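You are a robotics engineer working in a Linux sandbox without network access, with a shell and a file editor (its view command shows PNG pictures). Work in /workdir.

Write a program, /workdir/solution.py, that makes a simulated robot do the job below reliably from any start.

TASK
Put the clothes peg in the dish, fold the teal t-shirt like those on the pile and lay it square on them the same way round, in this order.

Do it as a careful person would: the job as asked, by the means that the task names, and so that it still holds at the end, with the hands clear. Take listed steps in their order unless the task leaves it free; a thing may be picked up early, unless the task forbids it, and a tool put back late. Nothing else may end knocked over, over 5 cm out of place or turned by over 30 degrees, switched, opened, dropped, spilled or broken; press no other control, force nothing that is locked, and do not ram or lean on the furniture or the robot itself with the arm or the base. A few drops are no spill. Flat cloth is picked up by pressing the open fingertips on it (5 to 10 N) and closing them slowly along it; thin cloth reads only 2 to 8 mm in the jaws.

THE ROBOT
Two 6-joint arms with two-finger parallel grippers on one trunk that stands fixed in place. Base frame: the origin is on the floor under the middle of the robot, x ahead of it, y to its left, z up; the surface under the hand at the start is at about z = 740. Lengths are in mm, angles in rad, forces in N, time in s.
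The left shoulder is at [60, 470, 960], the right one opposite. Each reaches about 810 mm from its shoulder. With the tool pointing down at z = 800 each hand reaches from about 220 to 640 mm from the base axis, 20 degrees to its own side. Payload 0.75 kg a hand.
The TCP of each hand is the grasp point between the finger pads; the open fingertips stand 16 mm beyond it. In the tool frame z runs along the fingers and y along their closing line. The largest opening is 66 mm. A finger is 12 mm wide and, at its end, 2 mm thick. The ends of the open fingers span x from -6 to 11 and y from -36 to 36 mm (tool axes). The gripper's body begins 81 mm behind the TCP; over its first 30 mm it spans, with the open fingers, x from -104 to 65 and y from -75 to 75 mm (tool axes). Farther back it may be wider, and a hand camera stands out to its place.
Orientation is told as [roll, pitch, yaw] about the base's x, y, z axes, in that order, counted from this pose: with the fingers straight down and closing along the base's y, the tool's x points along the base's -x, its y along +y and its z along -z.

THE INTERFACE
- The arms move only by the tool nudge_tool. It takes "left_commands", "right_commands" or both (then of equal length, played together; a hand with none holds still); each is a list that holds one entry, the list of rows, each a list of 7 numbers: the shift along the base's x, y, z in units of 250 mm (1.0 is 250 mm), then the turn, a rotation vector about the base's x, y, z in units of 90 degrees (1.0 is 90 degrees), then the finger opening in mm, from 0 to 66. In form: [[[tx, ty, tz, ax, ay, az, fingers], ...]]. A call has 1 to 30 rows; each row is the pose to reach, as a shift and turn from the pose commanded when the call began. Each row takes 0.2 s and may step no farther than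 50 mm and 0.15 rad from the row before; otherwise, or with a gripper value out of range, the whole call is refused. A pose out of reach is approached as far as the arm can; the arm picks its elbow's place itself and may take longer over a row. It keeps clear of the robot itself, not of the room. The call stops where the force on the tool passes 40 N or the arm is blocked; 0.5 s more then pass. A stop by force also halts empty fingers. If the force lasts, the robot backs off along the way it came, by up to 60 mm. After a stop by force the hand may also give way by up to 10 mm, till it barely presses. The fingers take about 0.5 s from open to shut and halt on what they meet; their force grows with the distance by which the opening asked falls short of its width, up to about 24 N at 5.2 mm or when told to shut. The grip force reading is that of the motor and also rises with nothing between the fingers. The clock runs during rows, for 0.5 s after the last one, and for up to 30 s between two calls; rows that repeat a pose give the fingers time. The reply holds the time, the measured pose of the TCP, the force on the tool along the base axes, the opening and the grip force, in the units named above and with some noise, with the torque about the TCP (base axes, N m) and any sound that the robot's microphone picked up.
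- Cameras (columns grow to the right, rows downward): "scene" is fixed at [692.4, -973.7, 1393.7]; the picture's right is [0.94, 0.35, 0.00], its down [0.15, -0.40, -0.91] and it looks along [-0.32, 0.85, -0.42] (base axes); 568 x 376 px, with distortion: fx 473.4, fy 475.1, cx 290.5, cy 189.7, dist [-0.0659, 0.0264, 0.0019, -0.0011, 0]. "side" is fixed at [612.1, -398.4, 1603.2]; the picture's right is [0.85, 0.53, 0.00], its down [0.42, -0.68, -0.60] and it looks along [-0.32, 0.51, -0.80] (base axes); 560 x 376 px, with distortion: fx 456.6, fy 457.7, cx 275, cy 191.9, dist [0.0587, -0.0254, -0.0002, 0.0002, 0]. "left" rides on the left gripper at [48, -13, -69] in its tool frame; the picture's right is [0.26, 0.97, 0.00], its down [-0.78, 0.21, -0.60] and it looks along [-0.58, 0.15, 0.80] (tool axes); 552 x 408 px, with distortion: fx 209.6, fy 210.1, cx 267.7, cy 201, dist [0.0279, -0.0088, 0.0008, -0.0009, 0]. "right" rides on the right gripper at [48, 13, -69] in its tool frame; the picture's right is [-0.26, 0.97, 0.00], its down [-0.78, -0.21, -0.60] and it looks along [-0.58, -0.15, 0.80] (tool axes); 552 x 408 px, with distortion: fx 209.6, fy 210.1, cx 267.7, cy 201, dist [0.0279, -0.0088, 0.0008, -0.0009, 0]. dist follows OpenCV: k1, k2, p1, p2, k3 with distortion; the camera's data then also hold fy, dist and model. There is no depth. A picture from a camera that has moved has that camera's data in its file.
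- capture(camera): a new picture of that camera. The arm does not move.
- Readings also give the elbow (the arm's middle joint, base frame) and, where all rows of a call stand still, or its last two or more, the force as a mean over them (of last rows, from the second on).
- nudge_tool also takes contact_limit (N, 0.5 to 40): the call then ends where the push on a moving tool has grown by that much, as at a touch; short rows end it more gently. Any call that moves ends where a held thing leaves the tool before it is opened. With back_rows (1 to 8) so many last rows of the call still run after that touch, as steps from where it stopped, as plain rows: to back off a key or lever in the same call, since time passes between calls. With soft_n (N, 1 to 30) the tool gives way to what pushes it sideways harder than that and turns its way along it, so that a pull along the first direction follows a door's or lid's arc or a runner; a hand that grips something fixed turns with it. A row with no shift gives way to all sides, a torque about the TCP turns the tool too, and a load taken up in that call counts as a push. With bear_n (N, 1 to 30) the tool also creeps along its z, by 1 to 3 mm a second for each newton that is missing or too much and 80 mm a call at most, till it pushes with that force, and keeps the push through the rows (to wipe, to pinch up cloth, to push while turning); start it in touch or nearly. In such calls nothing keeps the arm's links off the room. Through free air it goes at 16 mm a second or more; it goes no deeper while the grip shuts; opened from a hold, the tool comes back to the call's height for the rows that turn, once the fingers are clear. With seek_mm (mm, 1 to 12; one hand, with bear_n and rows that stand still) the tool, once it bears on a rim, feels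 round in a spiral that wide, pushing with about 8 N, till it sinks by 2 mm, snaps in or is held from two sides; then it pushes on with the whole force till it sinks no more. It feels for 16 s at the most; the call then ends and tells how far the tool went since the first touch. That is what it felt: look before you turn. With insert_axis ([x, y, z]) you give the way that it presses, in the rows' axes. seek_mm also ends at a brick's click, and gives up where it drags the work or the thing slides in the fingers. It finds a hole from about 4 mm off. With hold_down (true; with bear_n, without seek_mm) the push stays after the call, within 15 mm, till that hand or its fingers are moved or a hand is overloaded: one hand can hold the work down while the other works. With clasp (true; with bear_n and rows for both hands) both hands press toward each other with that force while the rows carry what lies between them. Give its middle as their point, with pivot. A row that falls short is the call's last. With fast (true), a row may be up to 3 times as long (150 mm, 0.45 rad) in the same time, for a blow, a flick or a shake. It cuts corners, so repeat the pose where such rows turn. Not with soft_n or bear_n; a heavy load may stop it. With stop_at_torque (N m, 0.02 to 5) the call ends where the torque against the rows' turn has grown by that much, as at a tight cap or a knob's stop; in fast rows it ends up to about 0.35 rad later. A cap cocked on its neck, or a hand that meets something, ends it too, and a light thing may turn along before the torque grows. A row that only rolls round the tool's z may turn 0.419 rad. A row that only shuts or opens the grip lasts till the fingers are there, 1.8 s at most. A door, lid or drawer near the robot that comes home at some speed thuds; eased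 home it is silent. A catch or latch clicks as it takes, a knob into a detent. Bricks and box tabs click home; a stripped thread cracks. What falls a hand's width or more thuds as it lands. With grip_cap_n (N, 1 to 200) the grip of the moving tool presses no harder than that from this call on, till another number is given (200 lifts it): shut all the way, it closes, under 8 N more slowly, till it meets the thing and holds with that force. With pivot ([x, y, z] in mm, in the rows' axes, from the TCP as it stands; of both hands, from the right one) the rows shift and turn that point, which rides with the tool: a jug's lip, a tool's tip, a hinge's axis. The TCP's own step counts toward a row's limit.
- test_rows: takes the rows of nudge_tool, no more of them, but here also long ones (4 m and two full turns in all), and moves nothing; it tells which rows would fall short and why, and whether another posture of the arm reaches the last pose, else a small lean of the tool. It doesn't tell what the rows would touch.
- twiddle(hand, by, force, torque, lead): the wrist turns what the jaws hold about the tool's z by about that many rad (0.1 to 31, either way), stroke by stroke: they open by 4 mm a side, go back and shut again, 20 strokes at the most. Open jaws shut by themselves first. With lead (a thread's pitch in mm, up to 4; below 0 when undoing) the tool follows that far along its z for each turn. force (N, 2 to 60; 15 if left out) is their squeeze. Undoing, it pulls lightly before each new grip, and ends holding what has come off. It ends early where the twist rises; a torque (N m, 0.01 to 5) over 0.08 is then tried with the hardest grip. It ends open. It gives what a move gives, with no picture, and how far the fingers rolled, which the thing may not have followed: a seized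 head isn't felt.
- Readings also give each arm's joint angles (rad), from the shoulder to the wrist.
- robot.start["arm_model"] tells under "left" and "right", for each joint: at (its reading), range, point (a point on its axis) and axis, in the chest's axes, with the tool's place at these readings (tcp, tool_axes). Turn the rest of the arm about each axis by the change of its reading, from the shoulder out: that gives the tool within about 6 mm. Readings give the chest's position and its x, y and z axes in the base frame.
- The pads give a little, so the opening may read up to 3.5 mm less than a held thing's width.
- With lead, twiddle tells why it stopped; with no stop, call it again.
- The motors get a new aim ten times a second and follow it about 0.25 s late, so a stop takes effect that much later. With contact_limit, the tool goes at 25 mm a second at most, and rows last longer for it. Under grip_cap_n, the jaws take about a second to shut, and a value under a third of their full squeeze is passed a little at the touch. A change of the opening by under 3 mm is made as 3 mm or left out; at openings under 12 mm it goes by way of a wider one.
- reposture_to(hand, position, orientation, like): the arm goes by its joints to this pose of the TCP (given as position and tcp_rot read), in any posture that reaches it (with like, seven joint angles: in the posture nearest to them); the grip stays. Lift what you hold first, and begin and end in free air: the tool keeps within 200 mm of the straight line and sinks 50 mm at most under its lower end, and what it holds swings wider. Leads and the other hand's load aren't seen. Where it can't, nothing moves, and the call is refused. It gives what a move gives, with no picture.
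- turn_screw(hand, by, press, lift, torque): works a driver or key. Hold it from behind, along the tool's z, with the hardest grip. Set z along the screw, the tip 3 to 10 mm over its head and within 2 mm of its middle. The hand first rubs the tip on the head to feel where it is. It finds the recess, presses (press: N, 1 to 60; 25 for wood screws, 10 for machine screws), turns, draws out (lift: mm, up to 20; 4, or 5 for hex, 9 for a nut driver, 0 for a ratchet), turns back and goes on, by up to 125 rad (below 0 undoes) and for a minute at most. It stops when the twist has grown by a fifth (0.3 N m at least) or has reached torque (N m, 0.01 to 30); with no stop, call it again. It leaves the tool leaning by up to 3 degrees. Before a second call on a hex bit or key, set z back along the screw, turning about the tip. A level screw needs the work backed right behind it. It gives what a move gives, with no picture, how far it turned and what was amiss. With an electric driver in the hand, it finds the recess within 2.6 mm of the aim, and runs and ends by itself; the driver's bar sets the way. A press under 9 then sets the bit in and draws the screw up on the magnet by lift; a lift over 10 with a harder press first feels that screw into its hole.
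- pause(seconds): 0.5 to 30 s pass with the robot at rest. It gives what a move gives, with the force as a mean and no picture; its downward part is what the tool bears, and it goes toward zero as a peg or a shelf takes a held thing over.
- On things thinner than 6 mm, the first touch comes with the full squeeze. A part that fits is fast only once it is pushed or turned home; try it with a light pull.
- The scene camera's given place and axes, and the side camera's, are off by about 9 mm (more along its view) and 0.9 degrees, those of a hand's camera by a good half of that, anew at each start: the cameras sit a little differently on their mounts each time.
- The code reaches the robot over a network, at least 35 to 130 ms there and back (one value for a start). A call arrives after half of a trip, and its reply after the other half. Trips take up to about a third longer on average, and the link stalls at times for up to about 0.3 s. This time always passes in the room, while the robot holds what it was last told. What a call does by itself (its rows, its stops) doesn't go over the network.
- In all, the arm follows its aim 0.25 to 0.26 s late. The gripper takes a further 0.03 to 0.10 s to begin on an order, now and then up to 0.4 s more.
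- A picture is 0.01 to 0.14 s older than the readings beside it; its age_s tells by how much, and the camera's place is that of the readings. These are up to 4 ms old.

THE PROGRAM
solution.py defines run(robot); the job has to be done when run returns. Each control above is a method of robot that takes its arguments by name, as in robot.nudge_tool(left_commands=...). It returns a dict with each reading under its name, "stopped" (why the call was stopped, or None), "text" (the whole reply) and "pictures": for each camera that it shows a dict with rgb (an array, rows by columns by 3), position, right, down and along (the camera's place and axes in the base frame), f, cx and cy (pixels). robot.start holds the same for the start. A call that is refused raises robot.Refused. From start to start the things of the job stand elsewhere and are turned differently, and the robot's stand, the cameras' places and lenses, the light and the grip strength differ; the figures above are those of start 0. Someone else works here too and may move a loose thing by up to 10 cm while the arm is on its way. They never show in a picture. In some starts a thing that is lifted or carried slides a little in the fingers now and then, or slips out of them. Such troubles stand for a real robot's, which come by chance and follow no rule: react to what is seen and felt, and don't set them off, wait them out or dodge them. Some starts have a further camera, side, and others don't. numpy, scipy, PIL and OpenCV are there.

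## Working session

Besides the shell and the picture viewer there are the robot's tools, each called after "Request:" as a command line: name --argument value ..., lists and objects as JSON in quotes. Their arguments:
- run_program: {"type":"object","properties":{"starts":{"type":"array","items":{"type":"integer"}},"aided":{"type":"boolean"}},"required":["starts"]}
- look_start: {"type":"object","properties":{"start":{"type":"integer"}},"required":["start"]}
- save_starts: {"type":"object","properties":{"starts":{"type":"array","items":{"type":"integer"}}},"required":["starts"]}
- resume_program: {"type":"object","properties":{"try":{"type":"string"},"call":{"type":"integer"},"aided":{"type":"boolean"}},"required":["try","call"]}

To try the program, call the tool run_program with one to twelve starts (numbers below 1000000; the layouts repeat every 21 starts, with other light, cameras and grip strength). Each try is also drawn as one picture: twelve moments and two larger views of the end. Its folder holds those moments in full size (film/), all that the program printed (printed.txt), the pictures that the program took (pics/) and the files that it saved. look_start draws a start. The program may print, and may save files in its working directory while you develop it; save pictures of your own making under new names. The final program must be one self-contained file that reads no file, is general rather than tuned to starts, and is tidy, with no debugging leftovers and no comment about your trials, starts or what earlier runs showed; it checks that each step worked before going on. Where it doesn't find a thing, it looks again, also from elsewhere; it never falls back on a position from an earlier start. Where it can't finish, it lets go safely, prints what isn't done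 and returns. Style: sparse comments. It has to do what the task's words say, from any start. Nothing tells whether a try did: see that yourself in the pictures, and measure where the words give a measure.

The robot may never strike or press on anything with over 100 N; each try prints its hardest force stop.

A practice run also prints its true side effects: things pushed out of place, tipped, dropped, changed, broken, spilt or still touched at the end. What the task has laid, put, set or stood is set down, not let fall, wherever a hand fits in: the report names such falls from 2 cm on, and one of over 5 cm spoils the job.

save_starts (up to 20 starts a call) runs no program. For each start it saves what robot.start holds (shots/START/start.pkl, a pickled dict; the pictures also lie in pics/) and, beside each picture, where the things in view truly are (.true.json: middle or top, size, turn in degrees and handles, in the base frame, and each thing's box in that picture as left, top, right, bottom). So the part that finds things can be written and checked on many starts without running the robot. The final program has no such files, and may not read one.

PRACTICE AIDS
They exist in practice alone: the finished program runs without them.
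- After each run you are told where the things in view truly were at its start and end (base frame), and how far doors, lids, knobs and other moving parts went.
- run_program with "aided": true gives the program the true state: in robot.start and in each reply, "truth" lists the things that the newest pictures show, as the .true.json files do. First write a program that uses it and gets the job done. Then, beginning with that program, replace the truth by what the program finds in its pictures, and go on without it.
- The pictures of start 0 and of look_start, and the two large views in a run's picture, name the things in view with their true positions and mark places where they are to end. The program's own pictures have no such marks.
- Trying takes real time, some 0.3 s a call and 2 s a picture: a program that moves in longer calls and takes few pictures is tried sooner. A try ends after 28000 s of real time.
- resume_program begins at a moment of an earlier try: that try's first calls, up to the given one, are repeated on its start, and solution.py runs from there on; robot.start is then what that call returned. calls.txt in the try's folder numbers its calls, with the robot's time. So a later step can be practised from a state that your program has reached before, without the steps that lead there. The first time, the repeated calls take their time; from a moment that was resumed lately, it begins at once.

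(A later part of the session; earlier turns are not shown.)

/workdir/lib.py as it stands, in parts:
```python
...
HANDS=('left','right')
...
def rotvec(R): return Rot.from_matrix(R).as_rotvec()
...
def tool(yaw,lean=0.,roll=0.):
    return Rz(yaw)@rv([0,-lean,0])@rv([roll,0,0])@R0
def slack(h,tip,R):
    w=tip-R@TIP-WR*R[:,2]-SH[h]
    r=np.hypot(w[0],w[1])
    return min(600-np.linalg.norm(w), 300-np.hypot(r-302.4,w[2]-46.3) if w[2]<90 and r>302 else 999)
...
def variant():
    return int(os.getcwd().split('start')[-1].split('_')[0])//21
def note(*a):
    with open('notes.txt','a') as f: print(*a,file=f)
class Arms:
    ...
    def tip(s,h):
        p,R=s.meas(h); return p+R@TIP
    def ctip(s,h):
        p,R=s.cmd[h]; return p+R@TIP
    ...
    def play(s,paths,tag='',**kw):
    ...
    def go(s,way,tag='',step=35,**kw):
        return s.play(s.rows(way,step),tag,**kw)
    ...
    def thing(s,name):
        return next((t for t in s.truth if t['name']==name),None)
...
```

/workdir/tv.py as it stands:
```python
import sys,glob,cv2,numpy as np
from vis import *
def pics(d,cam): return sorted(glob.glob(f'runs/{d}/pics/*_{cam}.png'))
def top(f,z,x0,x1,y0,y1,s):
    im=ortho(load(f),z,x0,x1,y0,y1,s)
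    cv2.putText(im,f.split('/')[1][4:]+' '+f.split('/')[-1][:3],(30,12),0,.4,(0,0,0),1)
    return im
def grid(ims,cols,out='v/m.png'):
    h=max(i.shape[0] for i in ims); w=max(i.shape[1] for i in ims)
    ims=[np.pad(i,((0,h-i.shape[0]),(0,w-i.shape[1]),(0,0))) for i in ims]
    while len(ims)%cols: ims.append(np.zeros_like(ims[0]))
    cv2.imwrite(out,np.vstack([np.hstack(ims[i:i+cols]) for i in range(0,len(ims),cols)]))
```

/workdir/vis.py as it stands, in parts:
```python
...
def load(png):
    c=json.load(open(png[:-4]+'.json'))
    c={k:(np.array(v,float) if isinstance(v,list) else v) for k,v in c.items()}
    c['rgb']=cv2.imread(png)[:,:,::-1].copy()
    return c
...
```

View /workdir/v/m.png

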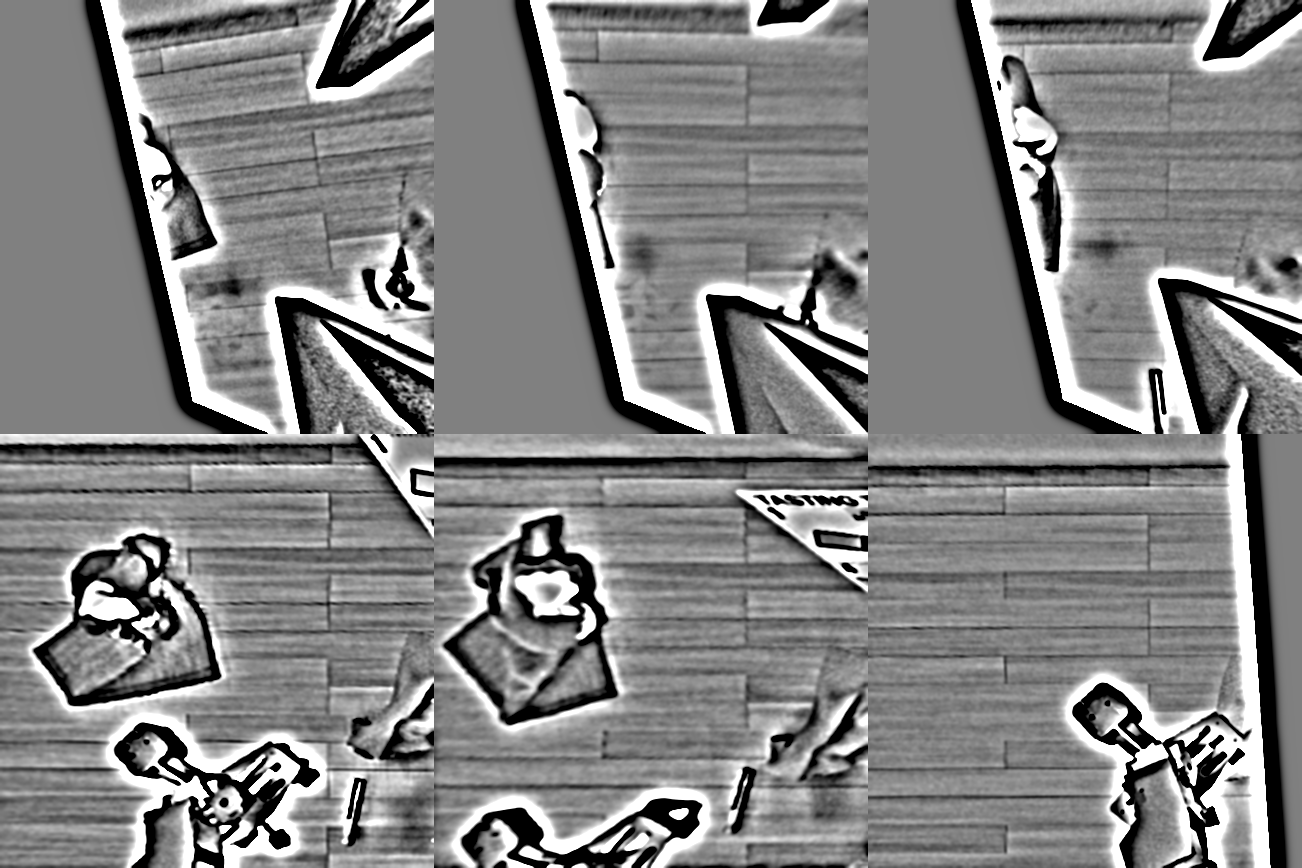

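```bash
cd /workdir; cat > per.py <<'E'
import numpy as np, cv2
from scipy.spatial.transform import Rotation as Rot
from scipy.optimize import minimize
TABLE=740.
R0=np.diag([-1.,1,-1])
def V(*a): return np.array(a,float)
def rv(v): return Rot.from_rotvec(v).as_matrix()
def blur(a,s): return cv2.GaussianBlur(a.astype(np.float32),(0,0),s)
def erode(m,r): return cv2.erode(m.astype(np.uint8),cv2.getStructuringElement(cv2.MORPH_ELLIPSE,(2*r+1,2*r+1)))>0
def dilate(m,r): return cv2.dilate(m.astype(np.uint8),cv2.getStructuringElement(cv2.MORPH_ELLIPSE,(2*r+1,2*r+1)))>0
class Pic:
    def __init__(s,c):
        s.rgb=np.asarray(c['rgb']); s.pos=V(*c['position'])
        u,_,vt=np.linalg.svd(np.array([c['right'],c['down'],c['along']],float).T); s.R=u@vt
        s.K=np.array([[c['f'],0,c['cx']],[0,c.get('fy',c['f']),c['cy']],[0,0,1.]]); s.dist=V(*c.get('dist',[0]*5))
        h,w=s.rgb.shape[:2]
        px=np.stack(np.meshgrid(np.arange(w),np.arange(h)),-1).astype(np.float32)
        s.rays=s.ray(px.reshape(-1,2)).reshape(h,w,3)
    def ray(s,px):
        n=cv2.undistortPoints(np.asarray(px,np.float64).reshape(-1,1,2),s.K,s.dist).reshape(-1,2)
        return np.c_[n,np.ones(len(n))]
    def ground(s,rays,z):
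        d=rays@s.R.T
        return s.pos+d*((z-s.pos[2])/np.minimum(d[...,2:],-1e-3))
    def project(s,P):
        q=(np.asarray(P,float)-s.pos)@s.R
        z=np.where(q[...,2]>1,q[...,2],np.nan); x=q[...,0]/z; y=q[...,1]/z
        k1,k2,p1,p2,k3=s.dist; r2=x*x+y*y; r2=np.where(r2<3.5,r2,np.nan)
        g=1+k1*r2+k2*r2**2+k3*r2**3
        return np.stack([s.K[0,0]*(x*g+2*p1*x*y+p2*(r2+2*x*x))+s.K[0,2],s.K[1,1]*(y*g+p1*(r2+2*y*y)+2*p2*x*y)+s.K[1,2]],-1)
    def cam(s):
        return dict(rgb=s.rgb,position=s.pos,right=s.R[:,0],down=s.R[:,1],along=s.R[:,2],f=s.K[0,0],fy=s.K[1,1],cx=s.K[0,2],cy=s.K[1,2],dist=s.dist)
def tcp_of(p,h):
    sg=1 if h=='left' else -1
    A=np.array([[.26*sg,.97,0],[-.78,.21*sg,-.6],[-.58,.15*sg,.8]]).T
    u,_,vt=np.linalg.svd(A); Rt=p.R@(u@vt).T
    return p.pos-Rt@V(48,-13*sg,-69),Rt
def grain(p):
    f=blur(p.rgb,1); r,g,b=f[...,0],f[...,1],f[...,2]
    P=p.ground(p.rays,TABLE); down=(p.rays@p.R.T)[...,2]/np.linalg.norm(p.rays,axis=-1)
    m=(r>g)&(g>b)&(r>b*1.12)&(down<-.3)
    if m.sum()<2000: return None
    m&=r>.55*np.percentile(r[m],80)
    m=erode(m,3)
    L=np.log(p.rgb.astype(np.float32).sum(-1)+20)
    nb=lambda s:blur(L*m,s)/np.maximum(blur(m,s),1e-3)
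    return np.clip(nb(.7)-nb(2.5),-.04,.04),erode(m,2)
def sharp(d,val,ax,step):
    a=np.arctan2(d[:,ax],-d[:,2])/step; a-=a.min(); i=a.astype(int); f=a-i
    S=np.bincount(i,val*(1-f),i.max()+2)+np.bincount(i+1,val*f)
    N=np.bincount(i,1-f,i.max()+2)+np.bincount(i+1,f)
    return (S*S/(N+30)).sum()/np.mean(val*val)
def level(p,dbg=False):
    g=grain(p)
    if g is None: return None
    hp,m=g
    d=p.rays[m]@p.R.T; val=hp[m]; d/=np.linalg.norm(d,axis=1)[:,None]
    gx,gy=cv2.Sobel(hp,cv2.CV_32F,1,0)*m,cv2.Sobel(hp,cv2.CV_32F,0,1)*m
    a,b,c=blur(gx*gx,5),blur(gx*gy,5),blur(gy*gy,5)
    ang=.5*np.arctan2(2*b,a-c); coh=np.hypot(a-c,2*b)/(a+c+1e-9)
    k=m&(coh>.6); k[1::3]=k[2::3]=False; k[:,1::3]=k[:,2::3]=False
    n=np.cross(p.rays[k],np.stack([-np.sin(ang[k]),np.cos(ang[k]),0*ang[k]],-1))@p.R.T; n/=np.linalg.norm(n,axis=1)[:,None]
    w=np.zeros(2)
    for sg in (.12,.08,.05,.03,.03):
        e=n[:,1]-w[0]*n[:,2]+w[1]*n[:,0]
        W=1/(1+(e/sg)**2)**2; J=np.c_[-n[:,2],n[:,0]]
        w-=np.linalg.solve((J.T*W)@J+np.eye(2)*1e-2,(J.T*W)@e)
    w0=w.copy()
    for step in (.008,.004):
        r=minimize(lambda w:-sharp(d@rv([w[0],0,w[1]]).T,val,0,step),w,method='Nelder-Mead',options=dict(initial_simplex=w+np.array([[0,0],[1,0],[0,1]])*step*2,xatol=3e-4,fatol=50)); w=r.x
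    Q=rv([w[0],0,w[1]]); d=d@Q.T
    a=np.arange(-.15,.15,.003)
    s=np.array([sharp(d@rv([0,t,0]).T,val,1,.004) for t in a])
    t=a[s.argmax()]
    if dbg: return rv([0,t,0])@Q,(len(val),np.degrees(w-w0),-r.fun,s.max(),np.median(s),s)
    return rv([0,t,0])@Q
def turned(p,h,Q):
    t,_=tcp_of(p,h); p.pos=t+Q@(p.pos-t); p.R=Q@p.R
E
cat > t1.py <<'E'
from per import *
from tv import *
import time,sys
for s in (0,31,76,155):
  for h in ('left','right'):
    for f in pics(f'007_start{s}',h):
        p=Pic(load(f)); t0=time.time()
        if p.pos[2]<900: continue
        r=level(p,True)
        if r is None: print(f,'none'); continue
        Q,(n,dw,sy,sx,sm,_)=r; t,Rt=tcp_of(p,h); w=Rot.from_matrix(Q).as_rotvec()
        print(s,h[0],f[-13:].split('_')[0][-3:],t.round().astype(int),'err',np.degrees(w).round(1),'tool',np.degrees(Rt.T@w).round(1),n,dw.round(1),int(sy),int(sx),int(sm),round(time.time()-t0,1))
E
python3 t1.py
```

```text
0 l 000 [385 311 992] err [ 1.7 -2.4 -0.3] tool [-1.7 -2.4  0.2] 76461 [-1.2  0.7] 16353 7875 2997 0.3
0 l 027 [ 433    4 1009] err [ 0.9 -4.5  1. ] tool [-4.5  1.2 -0.1] 68410 [-0.7  0.8] 18032 2666 2103 0.3
0 l 037 [ 329  105 1025] err [ 0.9 -4.1  0.6] tool [-3.8  0.8 -1.6] 77223 [-0.9  0.9] 19660 1594 1292 0.3
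0 l 057 [ 324  185 1057] err [ 1.  -2.2  0.3] tool [-2.1  1.1 -0.9] 88936 [-1.1  0.6] 20311 1720 1546 0.3
0 l 066 [ 363  378 1053] err [ 2.5 -3.1 -0.2] tool [-3.   2.5 -0.6] 97281 [-1.2  0.6] 21245 2747 1904 0.4
0 r 000 [ 345  -72 1006] err [ 0.2 -2.2 -1.2] tool [-0.2 -2.2  1.2] 78025 [ 1.1 -1.3] 23610 1936 1382 0.3
31 l 000 [ 375  296 1013] err [ 2.1 -0.7 -6.8] tool [-2.2 -0.8  6.8] 75448 [-0.5  0.7] 15676 8014 2785 0.3
31 l 026 [ 440   13 1005] err [ 3.  -2.4 -5.9] tool [-1.6  1.3  6.8] 95350 [-1.9  0. ] 25801 4296 2892 0.4
31 l 036 [ 330  121 1022] err [ 1.  -0.2 -6.5] tool [-1.8  1.1  6.2] 79674 [-1.5  0.3] 19848 1630 1384 0.3
31 l 058 [ 301  209 1044] err [ 1.  -0.2 -6.8] tool [-1.9  1.1  6.5] 80050 [-1.9  0.1] 18713 2801 1277 0.3
31 l 067 [ 349  423 1041] err [ 1.6  1.  -6.9] tool [-0.8  1.8  6.9] 88437 [-1.8  0.3] 22387 2203 1696 0.4
31 r 000 [ 284  -41 1064] err [2.2 3.4 3.3] tool [-2.1  3.3 -3.4] 75548 [ 0.9 -0.9] 13668 1502 1252 0.3
76 l 000 [ 388  347 1067] err [-3.   0.7 -0.8] tool [3.  0.7 0.9] 83912 [0.2 1.4] 17916 5753 3531 0.3
76 l 031 [436  12 999] err [-1.2  3.6 -0.6] tool [ 3.6 -1.4 -0.1] 98975 [0.1 0.8] 25819 3270 2320 0.3
76 l 041 [ 325  117 1015] err [-2.7  4.5 -1. ] tool [ 4.  -2.7  2.2] 73262 [-1.   0.5] 14139 3811 2981 0.3
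76 l 062 [ 337  209 1043] err [-2.8 -0.2 -0.9] tool [-0.4 -2.8  0.8] 80813 [-0.3  0.6] 16078 4073 3202 0.3
76 l 071 [ 306  355 1041] err [-3.2  2.7 -0.7] tool [ 2.5 -3.2  1.4] 82875 [-0.4  0.5] 19059 3436 2794 0.3
76 r 000 [ 348  -57 1023] err [2.5 1.5 1. ] tool [-2.5  1.5 -1.1] 73649 [ 0.6 -1.3] 29840 2260 1557 0.3
155 l 000 [ 377  304 1013] err [-2.2 -2.6  2.6] tool [ 2.2 -2.6 -2.6] 70547 [-1.   1.2] 15384 9094 3155 0.3
155 l 026 [ 439   13 1013] err [-3.4 -1.   2.1] tool [-1.5 -2.6 -2.8] 70069 [-1.   0.5] 20824 3097 2161 0.3
155 l 036 [ 332  117 1022] err [-3.1 -0.2  2.3] tool [ 0.4 -3.2 -2.2] 74675 [-0.6  0.8] 15569 2467 1985 0.3
155 l 056 [ 344  209 1053] err [-3.1 -1.4  2.1] tool [-0.9 -3.2 -2.3] 88418 [-0.6  0.8] 18458 2741 2266 0.3
155 l 065 [ 356  389 1052] err [-2.4 -2.7  1.9] tool [-2.2 -2.4 -2.4] 95588 [-0.6  0.8] 22937 2241 1821 0.3
155 r 000 [ 351  -26 1014] err [-3.6 -2.9  1. ] tool [ 3.6 -2.9 -0.9] 73044 [ 0.3 -1.5] 24779 2081 1496 0.3
```

```bash
cd /workdir; cat >> per.py <<'E'
def teal(p):
    f=blur(p.rgb,.7); r,g,b=f[...,0],f[...,1],f[...,2]
    return (g*.6+b*.4-r>4+.02*g)&(g>b*.9)&(g>r*1.12)
def wood(p):
    f=blur(p.rgb,.7); r,g,b=f[...,0],f[...,1],f[...,2]
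    m=(r>g*1.02)&(r>b*1.12)
    return m&(r>.4*np.percentile(r[m],80)) if m.any() else m
def rim(p,m=None):
    m=teal(p) if m is None else m
    m=cv2.morphologyEx(m.astype(np.uint8),cv2.MORPH_OPEN,np.ones((3,3),np.uint8))
    cs,_=cv2.findContours(m,cv2.RETR_EXTERNAL,cv2.CHAIN_APPROX_NONE)
    cs=[c[:,0] for c in cs if len(c)>30]
    if not cs: return np.zeros((0,2))
    q=np.vstack(cs); s=blur(m,1.5)
    n=-np.c_[cv2.Sobel(s,cv2.CV_32F,1,0)[q[:,1],q[:,0]],cv2.Sobel(s,cv2.CV_32F,0,1)[q[:,1],q[:,0]]]
    n/=np.linalg.norm(n,axis=1)[:,None]+1e-9
    h,w=m.shape; o=np.rint(q+n*4).astype(int)
    k=(q[:,0]>4)&(q[:,1]>4)&(q[:,0]<w-5)&(q[:,1]<h-5)
    q,n,o=q[k],n[k],o[k]
    k=wood(p)[o[:,1],o[:,0]]
    return (q+n*.5)[k]
HALF=[(0,166.5),(258,166.5),(246,205),(346,252),(410,140),(448,54),(438,30),(434,0)]
SHIRT=np.array(HALF+[(u,-v) for u,v in HALF[-2::-1]],float)
def pdist(P,poly):
    a=poly; d=np.roll(poly,-1,0)-a
    r=P[:,None]-a; t=np.clip((r*d).sum(-1)/(d*d).sum(-1),0,1)
    e=r-t[...,None]*d; n=np.linalg.norm(e,axis=-1); i=n.argmin(1); k=np.arange(len(P))
    return n[k,i]*np.sign(r[k,i,0]*d[i,1]-r[k,i,1]*d[i,0])
E
cat > mk.py <<'E'
from per import *
from tv import *
from scipy.optimize import least_squares
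import copy,json
def moved(p,x,c=None):
    q=copy.copy(p); Q=rv(x[:3]); c=p.pos if c is None else c
    q.R=Q@p.R; q.pos=c+Q@(p.pos-c)+x[3:6]; return q
def anchor(p,x0,y0,c=None,sig=(.015,9),Q=None):
    r=p.ray(rim(p)); poly=SHIRT+[x0,y0]
    x=np.zeros(6)
    for s in (30,12,5,2,1):
        d=pdist(moved(p,x,c).ground(r,743)[:,:2],poly); k=np.abs(d)<s*3
        def f(x):
            e=[pdist(moved(p,x,c).ground(r[k],743)[:,:2],poly)/3,x[:3]/sig[0],x[3:]/sig[1]]
            if Q is not None: e.append(Rot.from_matrix(rv(x[:3])@Q.T).as_rotvec()[[0,2]]/.002)
            return np.concatenate(e)
        x=least_squares(f,x,loss='soft_l1',f_scale=max(s/3,1),x_scale=[.003]*3+[1]*3).x
    return moved(p,x,c),x,np.std(d[k]),k.sum()
if __name__=='__main__':
    X,Y=np.meshgrid(np.arange(180,860.),np.arange(-450,650.),indexing='ij')
    S=np.zeros(X.shape);N=S.copy(); pts=[]
    fs=[(f'shots/{k}/pics/000_side.png',[]) for k in range(20)]+[(pics(f'007_start{s}','side')[0],pics(f'007_start{s}','side')[2:]) for s in (0,31,57,76,88,108,131,155)]
    for f,more in fs:
        k=int(f.split('/')[1].split('start')[-1])%21
        t=[t for t in json.load(open(f'shots/{k}/pics/000_side.true.json'))['things'] if t['name']=='teal t-shirt'][0]
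        x0,y0=t['neck'][0]-434,t['neck'][1]
        p=Pic(load(f)); q,x,sd,n=anchor(p,x0,y0,Q=level(p))
        print(k,np.degrees(x[:3]).round(1),x[3:].round(),round(sd,1),n,end=' | ')
        pts.append(q.ground(q.ray(rim(q)),743)[:,:2]-[x0,y0])
        if sd>1.6 or n<300: continue
        uv=np.nan_to_num(q.project(np.stack([X+x0-237,Y+y0-90,X*0+740],-1)),nan=-9).astype(np.float32)
        for g in [f]+more:
            q.rgb=load(g)['rgb']; hp,m=grain(q)
            w=cv2.remap(m.astype(np.float32),uv[...,0],uv[...,1],1)
            S+=w*cv2.remap(hp,uv[...,0],uv[...,1],cv2.INTER_CUBIC); N+=w
    M=S/(N+.5); np.save('map.npy',M)
    im=cv2.cvtColor(np.clip(128+M[::-1,::-1]*5000,0,255).astype(np.uint8),cv2.COLOR_GRAY2BGR)
    for u,v in np.vstack(pts)[::3]:
        if -50<u<600 and abs(v)<300: im[int(859-237-u),int(649-90-v)]=(0,0,255)
    cv2.polylines(im,[np.int32([(649-90-v,859-237-u) for u,v in SHIRT])],True,(0,255,0),1)
    cv2.imwrite('v/m.png',im)
E
python3 mk.py
```

```text
0 [ 0.2  0.8 -0.2] [13. -8.  3.] 1.4 445 | 1 [-0.4 -0.7  0.1] [-3. -3.  9.] 1.5 377 | 2 [-0.2 -0.7  0.6] [-33. -15.  32.] 1.6 220 | 3 [-0.   0.6  0.4] [ 9. -6.  0.] 1.3 416 | 4 [ 0.  -0.3  0.2] [ 8. -3.  2.] 1.4 483 | 5 [-0.3  0.   0.2] [-10. -14.   5.] 1.4 415 | 6 [-0.4 -0.1 -0. ] [-6. -1. -3.] 1.4 366 | 7 [ 0.2 -0.8  0.2] [-3.  4. 19.] 1.5 270 | 8 [ 0.1 -0.9  0.2] [-5. -8.  5.] 1.4 397 | 9 [ 0.8  0.7 -0.3] [ 13.   1. -13.] 1.5 324 | 10 [0.5 0.  0.1] [-4.  1. -3.] 1.4 376 | 11 [ 0.2  0.  -0.4] [ -2. -20.  14.] 1.5 240 | 12 [-0.8 -2.  -0.7] [-38.  16.   1.] 1.3 299 | 13 [-0.8 -0.3  0.1] [-4.  0. 10.] 1.6 424 | 14 [-0.5 -0.4  0. ] [ -9. -12.  24.] 1.5 269 | 15 [-6.4 -5.3  2.1] [-160.  -36.  213.] 1.7 119 | 16 [1.  0.9 0.1] [ 11. -17.  -7.] 1.1 448 | 17 [ 0.3 -0.2 -0.1] [ -5. -15.   5.] 1.5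 372 | 18 [ 0.5  0.  -0.9] [  2. -14.  -6.] 1.5 229 | 19 [-0.4 -0.3 -0.3] [ 7. -1.  2.] 1.5 499 | 0 [ 0.2  0.8 -0.2] [13. -8.  3.] 1.4 445 | 10 [ 0.3 -0.7  0. ] [-6. -7. 10.] 1.4 270 | 15 [0.4 0.2 0.6] [  8. -23.  -3.] 1.6 172 | 13 [0.3 0.4 0. ] [ -5. -20.  -6.] 1.6 213 | 4 [-0.4 -0.4 -0.3] [-7.  1. 13.] 1.5 294 | 3 [-1.  -1.4 -0.3] [-30.  19.  -3.] 1.5 294 | 5 [ 0.4  0.1 -0.5] [  2. -16.  -7.] 1.4 430 | 8 [-0.4 -0.1  0.4] [-1. -0. -3.] 1.1 346 | 
```

View /workdir/v/m.png

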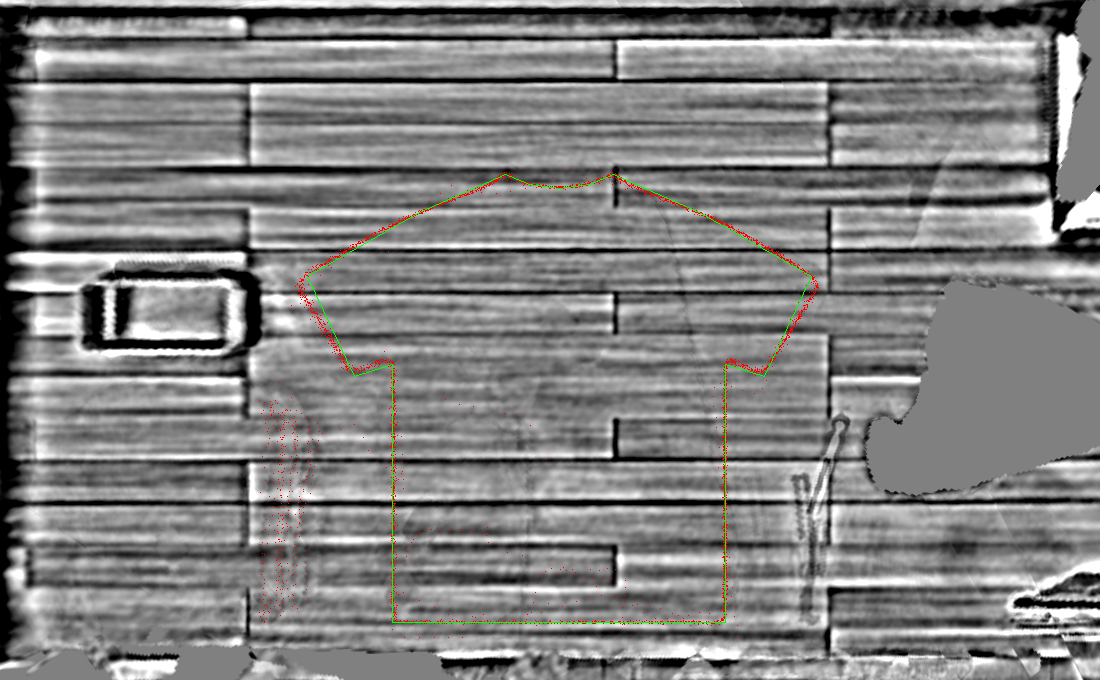

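```bash
cd /workdir; sed -i 's/^HALF=.*/HALF=[(0,166.5),(261,166.5),(249,206),(338,260),(408,142),(448,54),(438,30),(434,0)]/' per.py; python3 mk.py >/dev/null; cat > gt.py <<'E'
from per import *
from tv import *
from mk import moved
from scipy.optimize import least_squares
from scipy.ndimage import map_coordinates
import json,os
M=np.load('/workdir/map.npy').astype(np.float32)
Ms={s:blur(M,s)-blur(M,s*3+3) for s in (3,1.5,.6)}
SHIFT={1:(-50,0),12:(-50,0),13:(-50,0),18:(-50,0),3:(-50,50),2:(0,100),15:(0,100)}
def true_pose(f,h=None):
    k=int(f.split('/')[1].split('start')[-1])%21; sh=V(*SHIFT.get(k,(0,0)))
    p=Pic(load(f)); c=tcp_of(p,h)[0] if h else p.pos
    cache=f[:-4]+'.gt.npy'
    if os.path.exists(cache):
        x=np.load(cache); return moved(p,x[:6],c),x[:6],x[6]
    Q=level(p)
    if Q is None: return p,np.zeros(6),0
    hp,m=grain(p); m[1::2]=False; m[:,1::2]=False
    r=p.rays[m]; val=hp[m]
    P=p.ground(r,740)[:,:2]-sh; k=(P[:,0]>205)&(P[:,0]<830)&(P[:,1]<610)&(P[:,1]>-430); r,val=r[k],val[k]
    if len(val)<500: return p,np.zeros(6),0
    def ncc(x,s):
        P=moved(p,x,c).ground(r,740)[:,:2]-sh-[180,-450]
        v=map_coordinates(Ms[s],P.T,order=1); return v@val/np.sqrt(v@v*(val@val)+1e-12)
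    w=Rot.from_matrix(Q).as_rotvec(); cand=[]
    for t in np.arange(-.1,.11,.01) if h else np.arange(-.03,.031,.01):
      for dz in (-12,-6,0,6,12):
        x=np.array([w[0],t,w[2],0,0,dz]); P=moved(p,x,c).ground(r,740)[:,:2]-sh-[180,-450]
        i=np.rint(P).astype(int); k=(i[:,0]>=25)&(i[:,0]<655)&(i[:,1]>=25)&(i[:,1]<1075)
        T=np.zeros((630,1050),np.float32); np.add.at(T,(i[k,0]-25,i[k,1]-25),val[k])
        cc=cv2.matchTemplate(Ms[1.5],T,cv2.TM_CCORR); a=np.unravel_index(cc.argmax(),cc.shape)
        x[3:5]=np.array(a)-25; cand.append((cc.max(),x))
    cand.sort(key=lambda t:-t[0]); best=None
    sc=np.array([.004]*3+[1.5]*3)
    for _,x in cand[:3]:
        for s in (1.5,.6):
            o=minimize(lambda y:-ncc(y*sc,s),x/sc,method='BFGS',options=dict(eps=.05,gtol=1e-3)); x=o.x*sc
        if best is None or o.fun<best[0]: best=(o.fun,x)
    np.save(cache,np.r_[best[1],-best[0]])
    return moved(p,best[1],c),best[1],-best[0]
if __name__=='__main__':
  for s in (0,31,76,155):
    for h in ('left','right'):
      for f in pics(f'007_start{s}',h):
        p=Pic(load(f)); t,Rt=tcp_of(p,h)
        q,x,n=true_pose(f,h)
        if n>.35: print(s,h[0],f[-13:].split('_')[0][-3:],t.round().astype(int),'rot',np.degrees(x[:3]).round(1),'pos',x[3:].round().astype(int),round(n,2))
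E
time python3 gt.py
```

```text
0 l 000 [385 311 992] rot [ 1.7 -2.3 -0.2] pos [ 7 -3  6] 0.44
0 l 003 [634 183 776] rot [ 1.5 -2.2  0. ] pos [  6 -14   5] 0.47
0 l 027 [ 433    4 1009] rot [ 0.6 -3.4  1. ] pos [ -5 -17   5] 0.57
0 l 037 [ 329  105 1025] rot [ 0.7 -3.4  0.4] pos [ -1 -12   3] 0.63
0 l 057 [ 324  185 1057] rot [ 0.9 -3.5  0.1] pos [  0 -11   3] 0.58
0 l 066 [ 363  378 1053] rot [ 2.4 -2.9 -0.2] pos [ 3 -7  6] 0.58
0 r 000 [ 345  -72 1006] rot [ 0.  -1.8 -1.5] pos [10  1 -3] 0.46
31 l 000 [ 375  296 1013] rot [ 2.  -0.6 -6.9] pos [4 5 4] 0.45
31 l 003 [637 182 775] rot [ 4.5 -1.7 -6.3] pos [ 6  0 -1] 0.55
31 l 026 [ 440   13 1005] rot [ 2.9 -2.3 -5.9] pos [ 5 -3  4] 0.6
31 l 036 [ 330  121 1022] rot [ 0.8 -0.3 -6.7] pos [6 1 1] 0.65
31 l 058 [ 301  209 1044] rot [ 1.  -0.3 -6.8] pos [6 2 1] 0.61
31 l 067 [ 349  423 1041] rot [ 1.7  0.7 -6.9] pos [6 3 0] 0.54
76 l 000 [ 388  347 1067] rot [-2.8  1.  -0.9] pos [11 -1 -8] 0.45
76 l 003 [589 183 777] rot [-2.3  0.9 -0.2] pos [ 11  -1 -13] 0.58
76 l 031 [436  12 999] rot [-1.8  1.6 -1.1] pos [  2  -8 -12] 0.63
76 l 041 [ 325  117 1015] rot [-2.4  2.7 -0.8] pos [ -3  -2 -14] 0.5
76 l 062 [ 337  209 1043] rot [-2.9  2.3 -0.8] pos [ -4   0 -15] 0.48
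76 l 071 [ 306  355 1041] rot [-3.2  1.7 -0.5] pos [ -5   5 -16] 0.44
76 r 000 [ 348  -57 1023] rot [2.5 1.1 0.9] pos [-1  3 -3] 0.59
76 r 047 [487 -37 776] rot [ 2.7 -0.8 -0.7] pos [3 6 1] 0.42
155 l 000 [ 377  304 1013] rot [-2.2 -2.8  2.6] pos [ 0 -6 -6] 0.51
155 l 003 [636 184 777] rot [-3.  -3.3  2.4] pos [  8 -17  -6] 0.56
155 l 026 [ 439   13 1013] rot [-3.9 -1.1  1.7] pos [ -6 -13  -4] 0.69
155 l 036 [ 332  117 1022] rot [-3.4 -1.3  1.9] pos [-7 -8 -8] 0.66
155 l 056 [ 344  209 1053] rot [-3.3 -1.8  1.9] pos [-6 -8 -9] 0.64
155 l 065 [ 356  389 1052] rot [-2.5 -2.8  1.9] pos [-2 -6 -9] 0.59
155 r 000 [ 351  -26 1014] rot [-3.6 -2.8  0.9] pos [ 3  2 10] 0.54
real	2m53.391s
user	2m56.099s
sys	0m9.136s
```

```bash
cd /workdir; cp solution.py exp7.py; cat > solution.py <<'E'
import sys,re; sys.path.insert(0,'/workdir')
from lib import *
import per
def run(robot):
    var=variant(); rng=np.random.default_rng(var)
    A=Arms(robot); z=TABLE
    sh=A.thing('teal t-shirt'); x0=sh['own_corners'][0][0]; y0=sh['neck'][1]
    err={}
    for h in HANDS:
        w=rotvec(per.level(per.Pic(robot.start['pictures'][h]))); err[h]=w
    note(err)
    spots=[(u,k) for k in (0,1,2) for u in (45,105,165,225)]
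    for i,(u,k) in enumerate(spots):
        P={'right':V(x0+u,y0-125+k*45,z),'left':V(x0+u+150,y0+35+k*45,z)}
        w=[22,34,48][(i+var)%3]; step=[3.5,7][rng.integers(2)]; bear=rng.random()<.25
        dep={h:[7,13,21][rng.integers(3)] for h in HANDS}; roll={h:[0,0,.06,-.06][rng.integers(4)] for h in HANDS}
        R={h:rv([roll[h]-err[h][0],0,0])@tool(0,.0 if slack(h,P[h]-[0,0,25],tool(0))>12 else .35) for h in HANDS}
        hov={h:P[h]+[0,0,25] for h in HANDS}
        A.go({h:[(hov[h],R[h],w)] for h in HANDS},'hover',step=48)
        A.play({h:[(A.ctip(h)-[0,0,(A.tip(h)[2]-z+6)*f],A.cmd[h][1],w) for f in (.5,1)] for h in HANDS},'touch')
        gs=list(np.arange(w-step,2.9,-step))+[0,0,0]
        if bear:
            A.play({h:[(A.ctip(h),A.cmd[h][1],w)]*4 for h in HANDS},'bear',bear_n=7)
            F={h:A.last[h+'_ft_force'][2] for h in HANDS}
            ok=A.play({h:[(A.ctip(h)-[0,0,.7*((j+1)%2)],A.cmd[h][1],g) for j,g in enumerate(gs)] for h in HANDS},'close',bear_n=7)
        else:
            A.play({h:[(A.ctip(h)-[0,0,dep[h]-(A.tip(h)-A.ctip(h))[2]],A.cmd[h][1],w)] for h in HANDS},'press')
            F={h:A.last[h+'_ft_force'][2] for h in HANDS}
            ok=A.play({h:[(A.ctip(h)-[0,0,.7*((j+1)%2)],A.cmd[h][1],g) for j,g in enumerate(gs)] for h in HANDS},'close')
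        g0={h:A.last[h+'_finger_gap'] for h in HANDS}; zc={h:A.tip(h)[2] for h in HANDS}
        A.play({h:[(V(*A.ctip(h)[:2],z+d),A.cmd[h][1],0) for d in (15,45)] for h in HANDS},'lift')
        for h in HANDS:
            with open('stat.txt','a') as f: print(h,i,w,step,int(bear),dep[h],roll[h],F[h],round(zc[h]),int(ok),g0[h],A.last[h+'_finger_gap'],file=f)
        A.play({h:[(V(*A.ctip(h)[:2],z+d),A.cmd[h][1],g) for d,g in ((20,0),(21,30),(22,30),(45,30))] for h in HANDS},'drop')
E
```

```text
(no output)
```

Request:
run_program --starts '[0,31,155,46,68,90]' --aided true

```text
start 0: the program ran to its end; ended at 149 s after 72 calls; force stops 0; side effects: none; picture: runs/008_start0/film.png
truly, at the start (base frame, mm): clothes peg middle [393.0, -178.0, 748.0], turned 162.0 degrees; class dish top [545.0, 460.0, 745.0], turned -90.0 degrees; teal t-shirt middle [468.0, 90.0, 742.0], its own corners (two of the hem, then the upper outer ends) [[237.0, 257.0, 742.0], [237.0, -76.0, 742.0], [583.0, -162.0, 743.0], [583.0, 342.0, 743.0]], the middle of its top edge [671.0, 90.0, 742.0], 100% lying open; folded teal t-shirt middle [361.0, 442.0, 771.0], turned -84.0 degrees; folded teal t-shirt middle [361.0, 448.0, 750.0], turned -87.0 degrees; dish middle [545.0, 460.0, 755.0], turned -90.0 degrees; napkin middle [440.0, -330.0, 755.0], its own corners [[436.0, -238.0, 741.0], [396.0, -324.0, 741.0], [435.0, -487.0, 741.0], [569.0, -301.0, 741.0]], 31% lying open; flavour card middle [255.0, -410.0, 773.0], turned -90.0 degrees
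truly, at the end (base frame, mm): clothes peg middle [393.0, -178.0, 748.0], turned 162.0 degrees; class dish top [545.0, 460.0, 745.0], turned -90.0 degrees; teal t-shirt middle [451.0, 97.0, 747.0], its own corners (two of the hem, then the upper outer ends) [[220.0, 183.0, 753.0], [261.0, -42.0, 753.0], [601.0, -85.0, 741.0], [478.0, 286.0, 741.0]], the middle of its top edge [600.0, 153.0, 745.0], 72% lying open; dish middle [545.0, 460.0, 755.0], turned -90.0 degrees; folded teal t-shirt middle [361.0, 442.0, 771.0], turned -84.0 degrees; folded teal t-shirt middle [361.0, 448.0, 750.0], turned -87.0 degrees; napkin middle [440.0, -330.0, 755.0], its own corners [[436.0, -238.0, 741.0], [396.0, -324.0, 741.0], [435.0, -487.0, 741.0], [569.0, -301.0, 741.0]], 31% lying open

start 31: the program ran to its end; ended at 156 s after 72 calls; force stops 0; side effects: none; picture: runs/008_start31/film.png
truly, at the start (base frame, mm): clothes peg middle [293.0, -223.0, 748.0], turned -11.0 degrees; class dish top [545.0, 460.0, 745.0], turned -90.0 degrees; teal t-shirt middle [468.0, 90.0, 742.0], its own corners (two of the hem, then the upper outer ends) [[237.0, 256.0, 742.0], [237.0, -77.0, 742.0], [583.0, -163.0, 743.0], [583.0, 342.0, 743.0]], the middle of its top edge [671.0, 90.0, 742.0], 100% lying open; folded teal t-shirt middle [348.0, 486.0, 771.0], turned -89.0 degrees; folded teal t-shirt middle [346.0, 490.0, 750.0], turned -91.0 degrees; dish middle [545.0, 460.0, 755.0], turned -90.0 degrees
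truly, at the end (base frame, mm): clothes peg middle [293.0, -223.0, 748.0], turned -11.0 degrees; class dish top [545.0, 460.0, 745.0], turned -90.0 degrees; teal t-shirt middle [461.0, 87.0, 745.0], its own corners (two of the hem, then the upper outer ends) [[234.0, 202.0, 750.0], [274.0, -51.0, 748.0], [544.0, -142.0, 742.0], [582.0, 288.0, 741.0]], the middle of its top edge [652.0, 100.0, 742.0], 84% lying open; dish middle [545.0, 460.0, 755.0], turned -90.0 degrees; napkin middle [440.0, -330.0, 755.0], its own corners [[436.0, -238.0, 741.0], [396.0, -324.0, 741.0], [434.0, -487.0, 741.0], [569.0, -301.0, 741.0]], 31% lying open; folded teal t-shirt middle [348.0, 486.0, 771.0], turned -89.0 degrees; folded teal t-shirt middle [346.0, 490.0, 750.0], turned -91.0 degrees

start 155: the program ran to its end; ended at 146 s after 72 calls; force stops 0; side effects: none; picture: runs/008_start155/film.png
truly, at the start (base frame, mm): clothes peg middle [282.0, -152.0, 748.0], turned 2.0 degrees; class dish top [545.0, 460.0, 745.0], turned -90.0 degrees; teal t-shirt middle [468.0, 90.0, 742.0], its own corners (two of the hem, then the upper outer ends) [[237.0, 256.0, 742.0], [237.0, -77.0, 742.0], [583.0, -163.0, 743.0], [583.0, 342.0, 743.0]], the middle of its top edge [671.0, 90.0, 742.0], 100% lying open; folded teal t-shirt middle [357.0, 453.0, 771.0], turned -93.0 degrees; folded teal t-shirt middle [355.0, 453.0, 750.0], turned -96.0 degrees; dish middle [545.0, 460.0, 755.0], turned -90.0 degrees; napkin middle [440.0, -330.0, 755.0], its own corners [[436.0, -238.0, 741.0], [396.0, -324.0, 741.0], [434.0, -487.0, 741.0], [569.0, -301.0, 741.0]], 31% lying open
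truly, at the end (base frame, mm): clothes peg middle [282.0, -152.0, 748.0], turned 2.0 degrees; class dish top [545.0, 460.0, 745.0], turned -90.0 degrees; teal t-shirt middle [457.0, 72.0, 746.0], its own corners (two of the hem, then the upper outer ends) [[237.0, 174.0, 746.0], [258.0, -88.0, 751.0], [568.0, -122.0, 753.0], [557.0, 270.0, 742.0]], the middle of its top edge [632.0, 120.0, 742.0], 77% lying open; dish middle [545.0, 460.0, 755.0], turned -90.0 degrees; folded teal t-shirt middle [357.0, 453.0, 771.0], turned -93.0 degrees; folded teal t-shirt middle [355.0, 453.0, 750.0], turned -96.0 degrees; napkin middle [440.0, -330.0, 755.0], its own corners [[436.0, -238.0, 741.0], [396.0, -324.0, 741.0], [434.0, -487.0, 741.0], [569.0, -301.0, 741.0]], 31% lying open

start 46: the program ran to its end; ended at 137 s after 72 calls; force stops 0; side effects: none; picture: runs/008_start46/film.png
truly, at the start (base frame, mm): clothes peg middle [334.0, -112.0, 748.0], turned 7.0 degrees; class dish top [545.0, 460.0, 745.0], turned -90.0 degrees; teal t-shirt middle [468.0, 90.0, 742.0], its own corners (two of the hem, then the upper outer ends) [[237.0, 257.0, 742.0], [237.0, -76.0, 742.0], [583.0, -162.0, 743.0], [583.0, 342.0, 743.0]], the middle of its top edge [671.0, 90.0, 742.0], 100% lying open; folded teal t-shirt middle [363.0, 433.0, 771.0], turned -85.0 degrees; folded teal t-shirt middle [364.0, 439.0, 750.0], turned -88.0 degrees; dish middle [545.0, 460.0, 755.0], turned -90.0 degrees; napkin middle [440.0, -330.0, 755.0], its own corners [[436.0, -238.0, 741.0], [396.0, -324.0, 741.0], [435.0, -487.0, 741.0], [569.0, -301.0, 741.0]], 31% lying open
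truly, at the end (base frame, mm): clothes peg middle [334.0, -112.0, 748.0], turned 7.0 degrees; class dish top [545.0, 460.0, 745.0], turned -90.0 degrees; teal t-shirt middle [415.0, 115.0, 747.0], its own corners (two of the hem, then the upper outer ends) [[172.0, 153.0, 750.0], [290.0, -90.0, 744.0], [622.0, 23.0, 741.0], [501.0, 307.0, 743.0]], the middle of its top edge [501.0, 224.0, 754.0], 68% lying open; dish middle [545.0, 460.0, 755.0], turned -90.0 degrees; folded teal t-shirt middle [363.0, 433.0, 771.0], turned -85.0 degrees; folded teal t-shirt middle [364.0, 439.0, 750.0], turned -88.0 degrees; napkin middle [440.0, -330.0, 755.0], its own corners [[436.0, -238.0, 741.0], [396.0, -324.0, 741.0], [435.0, -487.0, 741.0], [569.0, -301.0, 741.0]], 31% lying open

start 68: the program ran to its end; ended at 134 s after 72 calls; force stops 0; side effects: none; picture: runs/008_start68/film.png
truly, at the start (base frame, mm): clothes peg middle [334.0, -154.0, 748.0], turned 2.0 degrees; class dish top [545.0, 460.0, 745.0], turned -90.0 degrees; teal t-shirt middle [468.0, 90.0, 742.0], its own corners (two of the hem, then the upper outer ends) [[237.0, 256.0, 742.0], [237.0, -77.0, 742.0], [583.0, -163.0, 743.0], [583.0, 342.0, 743.0]], the middle of its top edge [671.0, 90.0, 742.0], 100% lying open; folded teal t-shirt middle [357.0, 435.0, 771.0], turned -91.0 degrees; napkin middle [440.0, -330.0, 755.0], its own corners [[436.0, -238.0, 741.0], [396.0, -324.0, 741.0], [434.0, -487.0, 741.0], [569.0, -301.0, 741.0]], 31% lying open; folded teal t-shirt middle [355.0, 437.0, 750.0], turned -94.0 degrees; flavour card middle [255.0, -410.0, 773.0], turned -90.0 degrees; dish middle [545.0, 460.0, 755.0], turned -90.0 degrees
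truly, at the end (base frame, mm): clothes peg middle [334.0, -154.0, 748.0], turned 2.0 degrees; class dish top [545.0, 460.0, 745.0], turned -90.0 degrees; teal t-shirt middle [440.0, 67.0, 746.0], its own corners (two of the hem, then the upper outer ends) [[219.0, 175.0, 745.0], [255.0, -89.0, 742.0], [550.0, -144.0, 741.0], [502.0, 292.0, 743.0]], the middle of its top edge [623.0, 94.0, 751.0], 80% lying open; dish middle [545.0, 460.0, 755.0], turned -90.0 degrees; folded teal t-shirt middle [357.0, 435.0, 771.0], turned -91.0 degrees; folded teal t-shirt middle [355.0, 437.0, 750.0], turned -94.0 degrees; napkin middle [440.0, -330.0, 755.0], its own corners [[436.0, -238.0, 741.0], [396.0, -324.0, 741.0], [434.0, -487.0, 741.0], [569.0, -301.0, 741.0]], 31% lying open

start 90: the program ran to its end; ended at 142 s after 72 calls; force stops 0; side effects: none; picture: runs/008_start90/film.png
truly, at the start (base frame, mm): clothes peg middle [315.0, -189.0, 748.0], turned -23.0 degrees; class dish top [545.0, 460.0, 745.0], turned -90.0 degrees; teal t-shirt middle [468.0, 90.0, 742.0], its own corners (two of the hem, then the upper outer ends) [[237.0, 256.0, 742.0], [237.0, -77.0, 742.0], [583.0, -163.0, 743.0], [583.0, 342.0, 743.0]], the middle of its top edge [671.0, 90.0, 742.0], 100% lying open; folded teal t-shirt middle [360.0, 428.0, 771.0], turned -90.0 degrees; folded teal t-shirt middle [359.0, 430.0, 750.0], turned -93.0 degrees; dish middle [545.0, 460.0, 755.0], turned -90.0 degrees
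truly, at the end (base frame, mm): clothes peg middle [315.0, -189.0, 748.0], turned -23.0 degrees; class dish top [545.0, 460.0, 745.0], turned -90.0 degrees; teal t-shirt middle [454.0, 89.0, 745.0], its own corners (two of the hem, then the upper outer ends) [[224.0, 180.0, 752.0], [244.0, -40.0, 748.0], [580.0, -129.0, 744.0], [513.0, 303.0, 741.0]], the middle of its top edge [648.0, 129.0, 742.0], 83% lying open; dish middle [545.0, 460.0, 755.0], turned -90.0 degrees; folded teal t-shirt middle [360.0, 428.0, 771.0], turned -90.0 degrees; folded teal t-shirt middle [359.0, 430.0, 750.0], turned -93.0 degrees; napkin middle [440.0, -330.0, 755.0], its own corners [[436.0, -238.0, 741.0], [396.0, -324.0, 741.0], [434.0, -487.0, 741.0], [569.0, -301.0, 741.0]], 31% lying open
```

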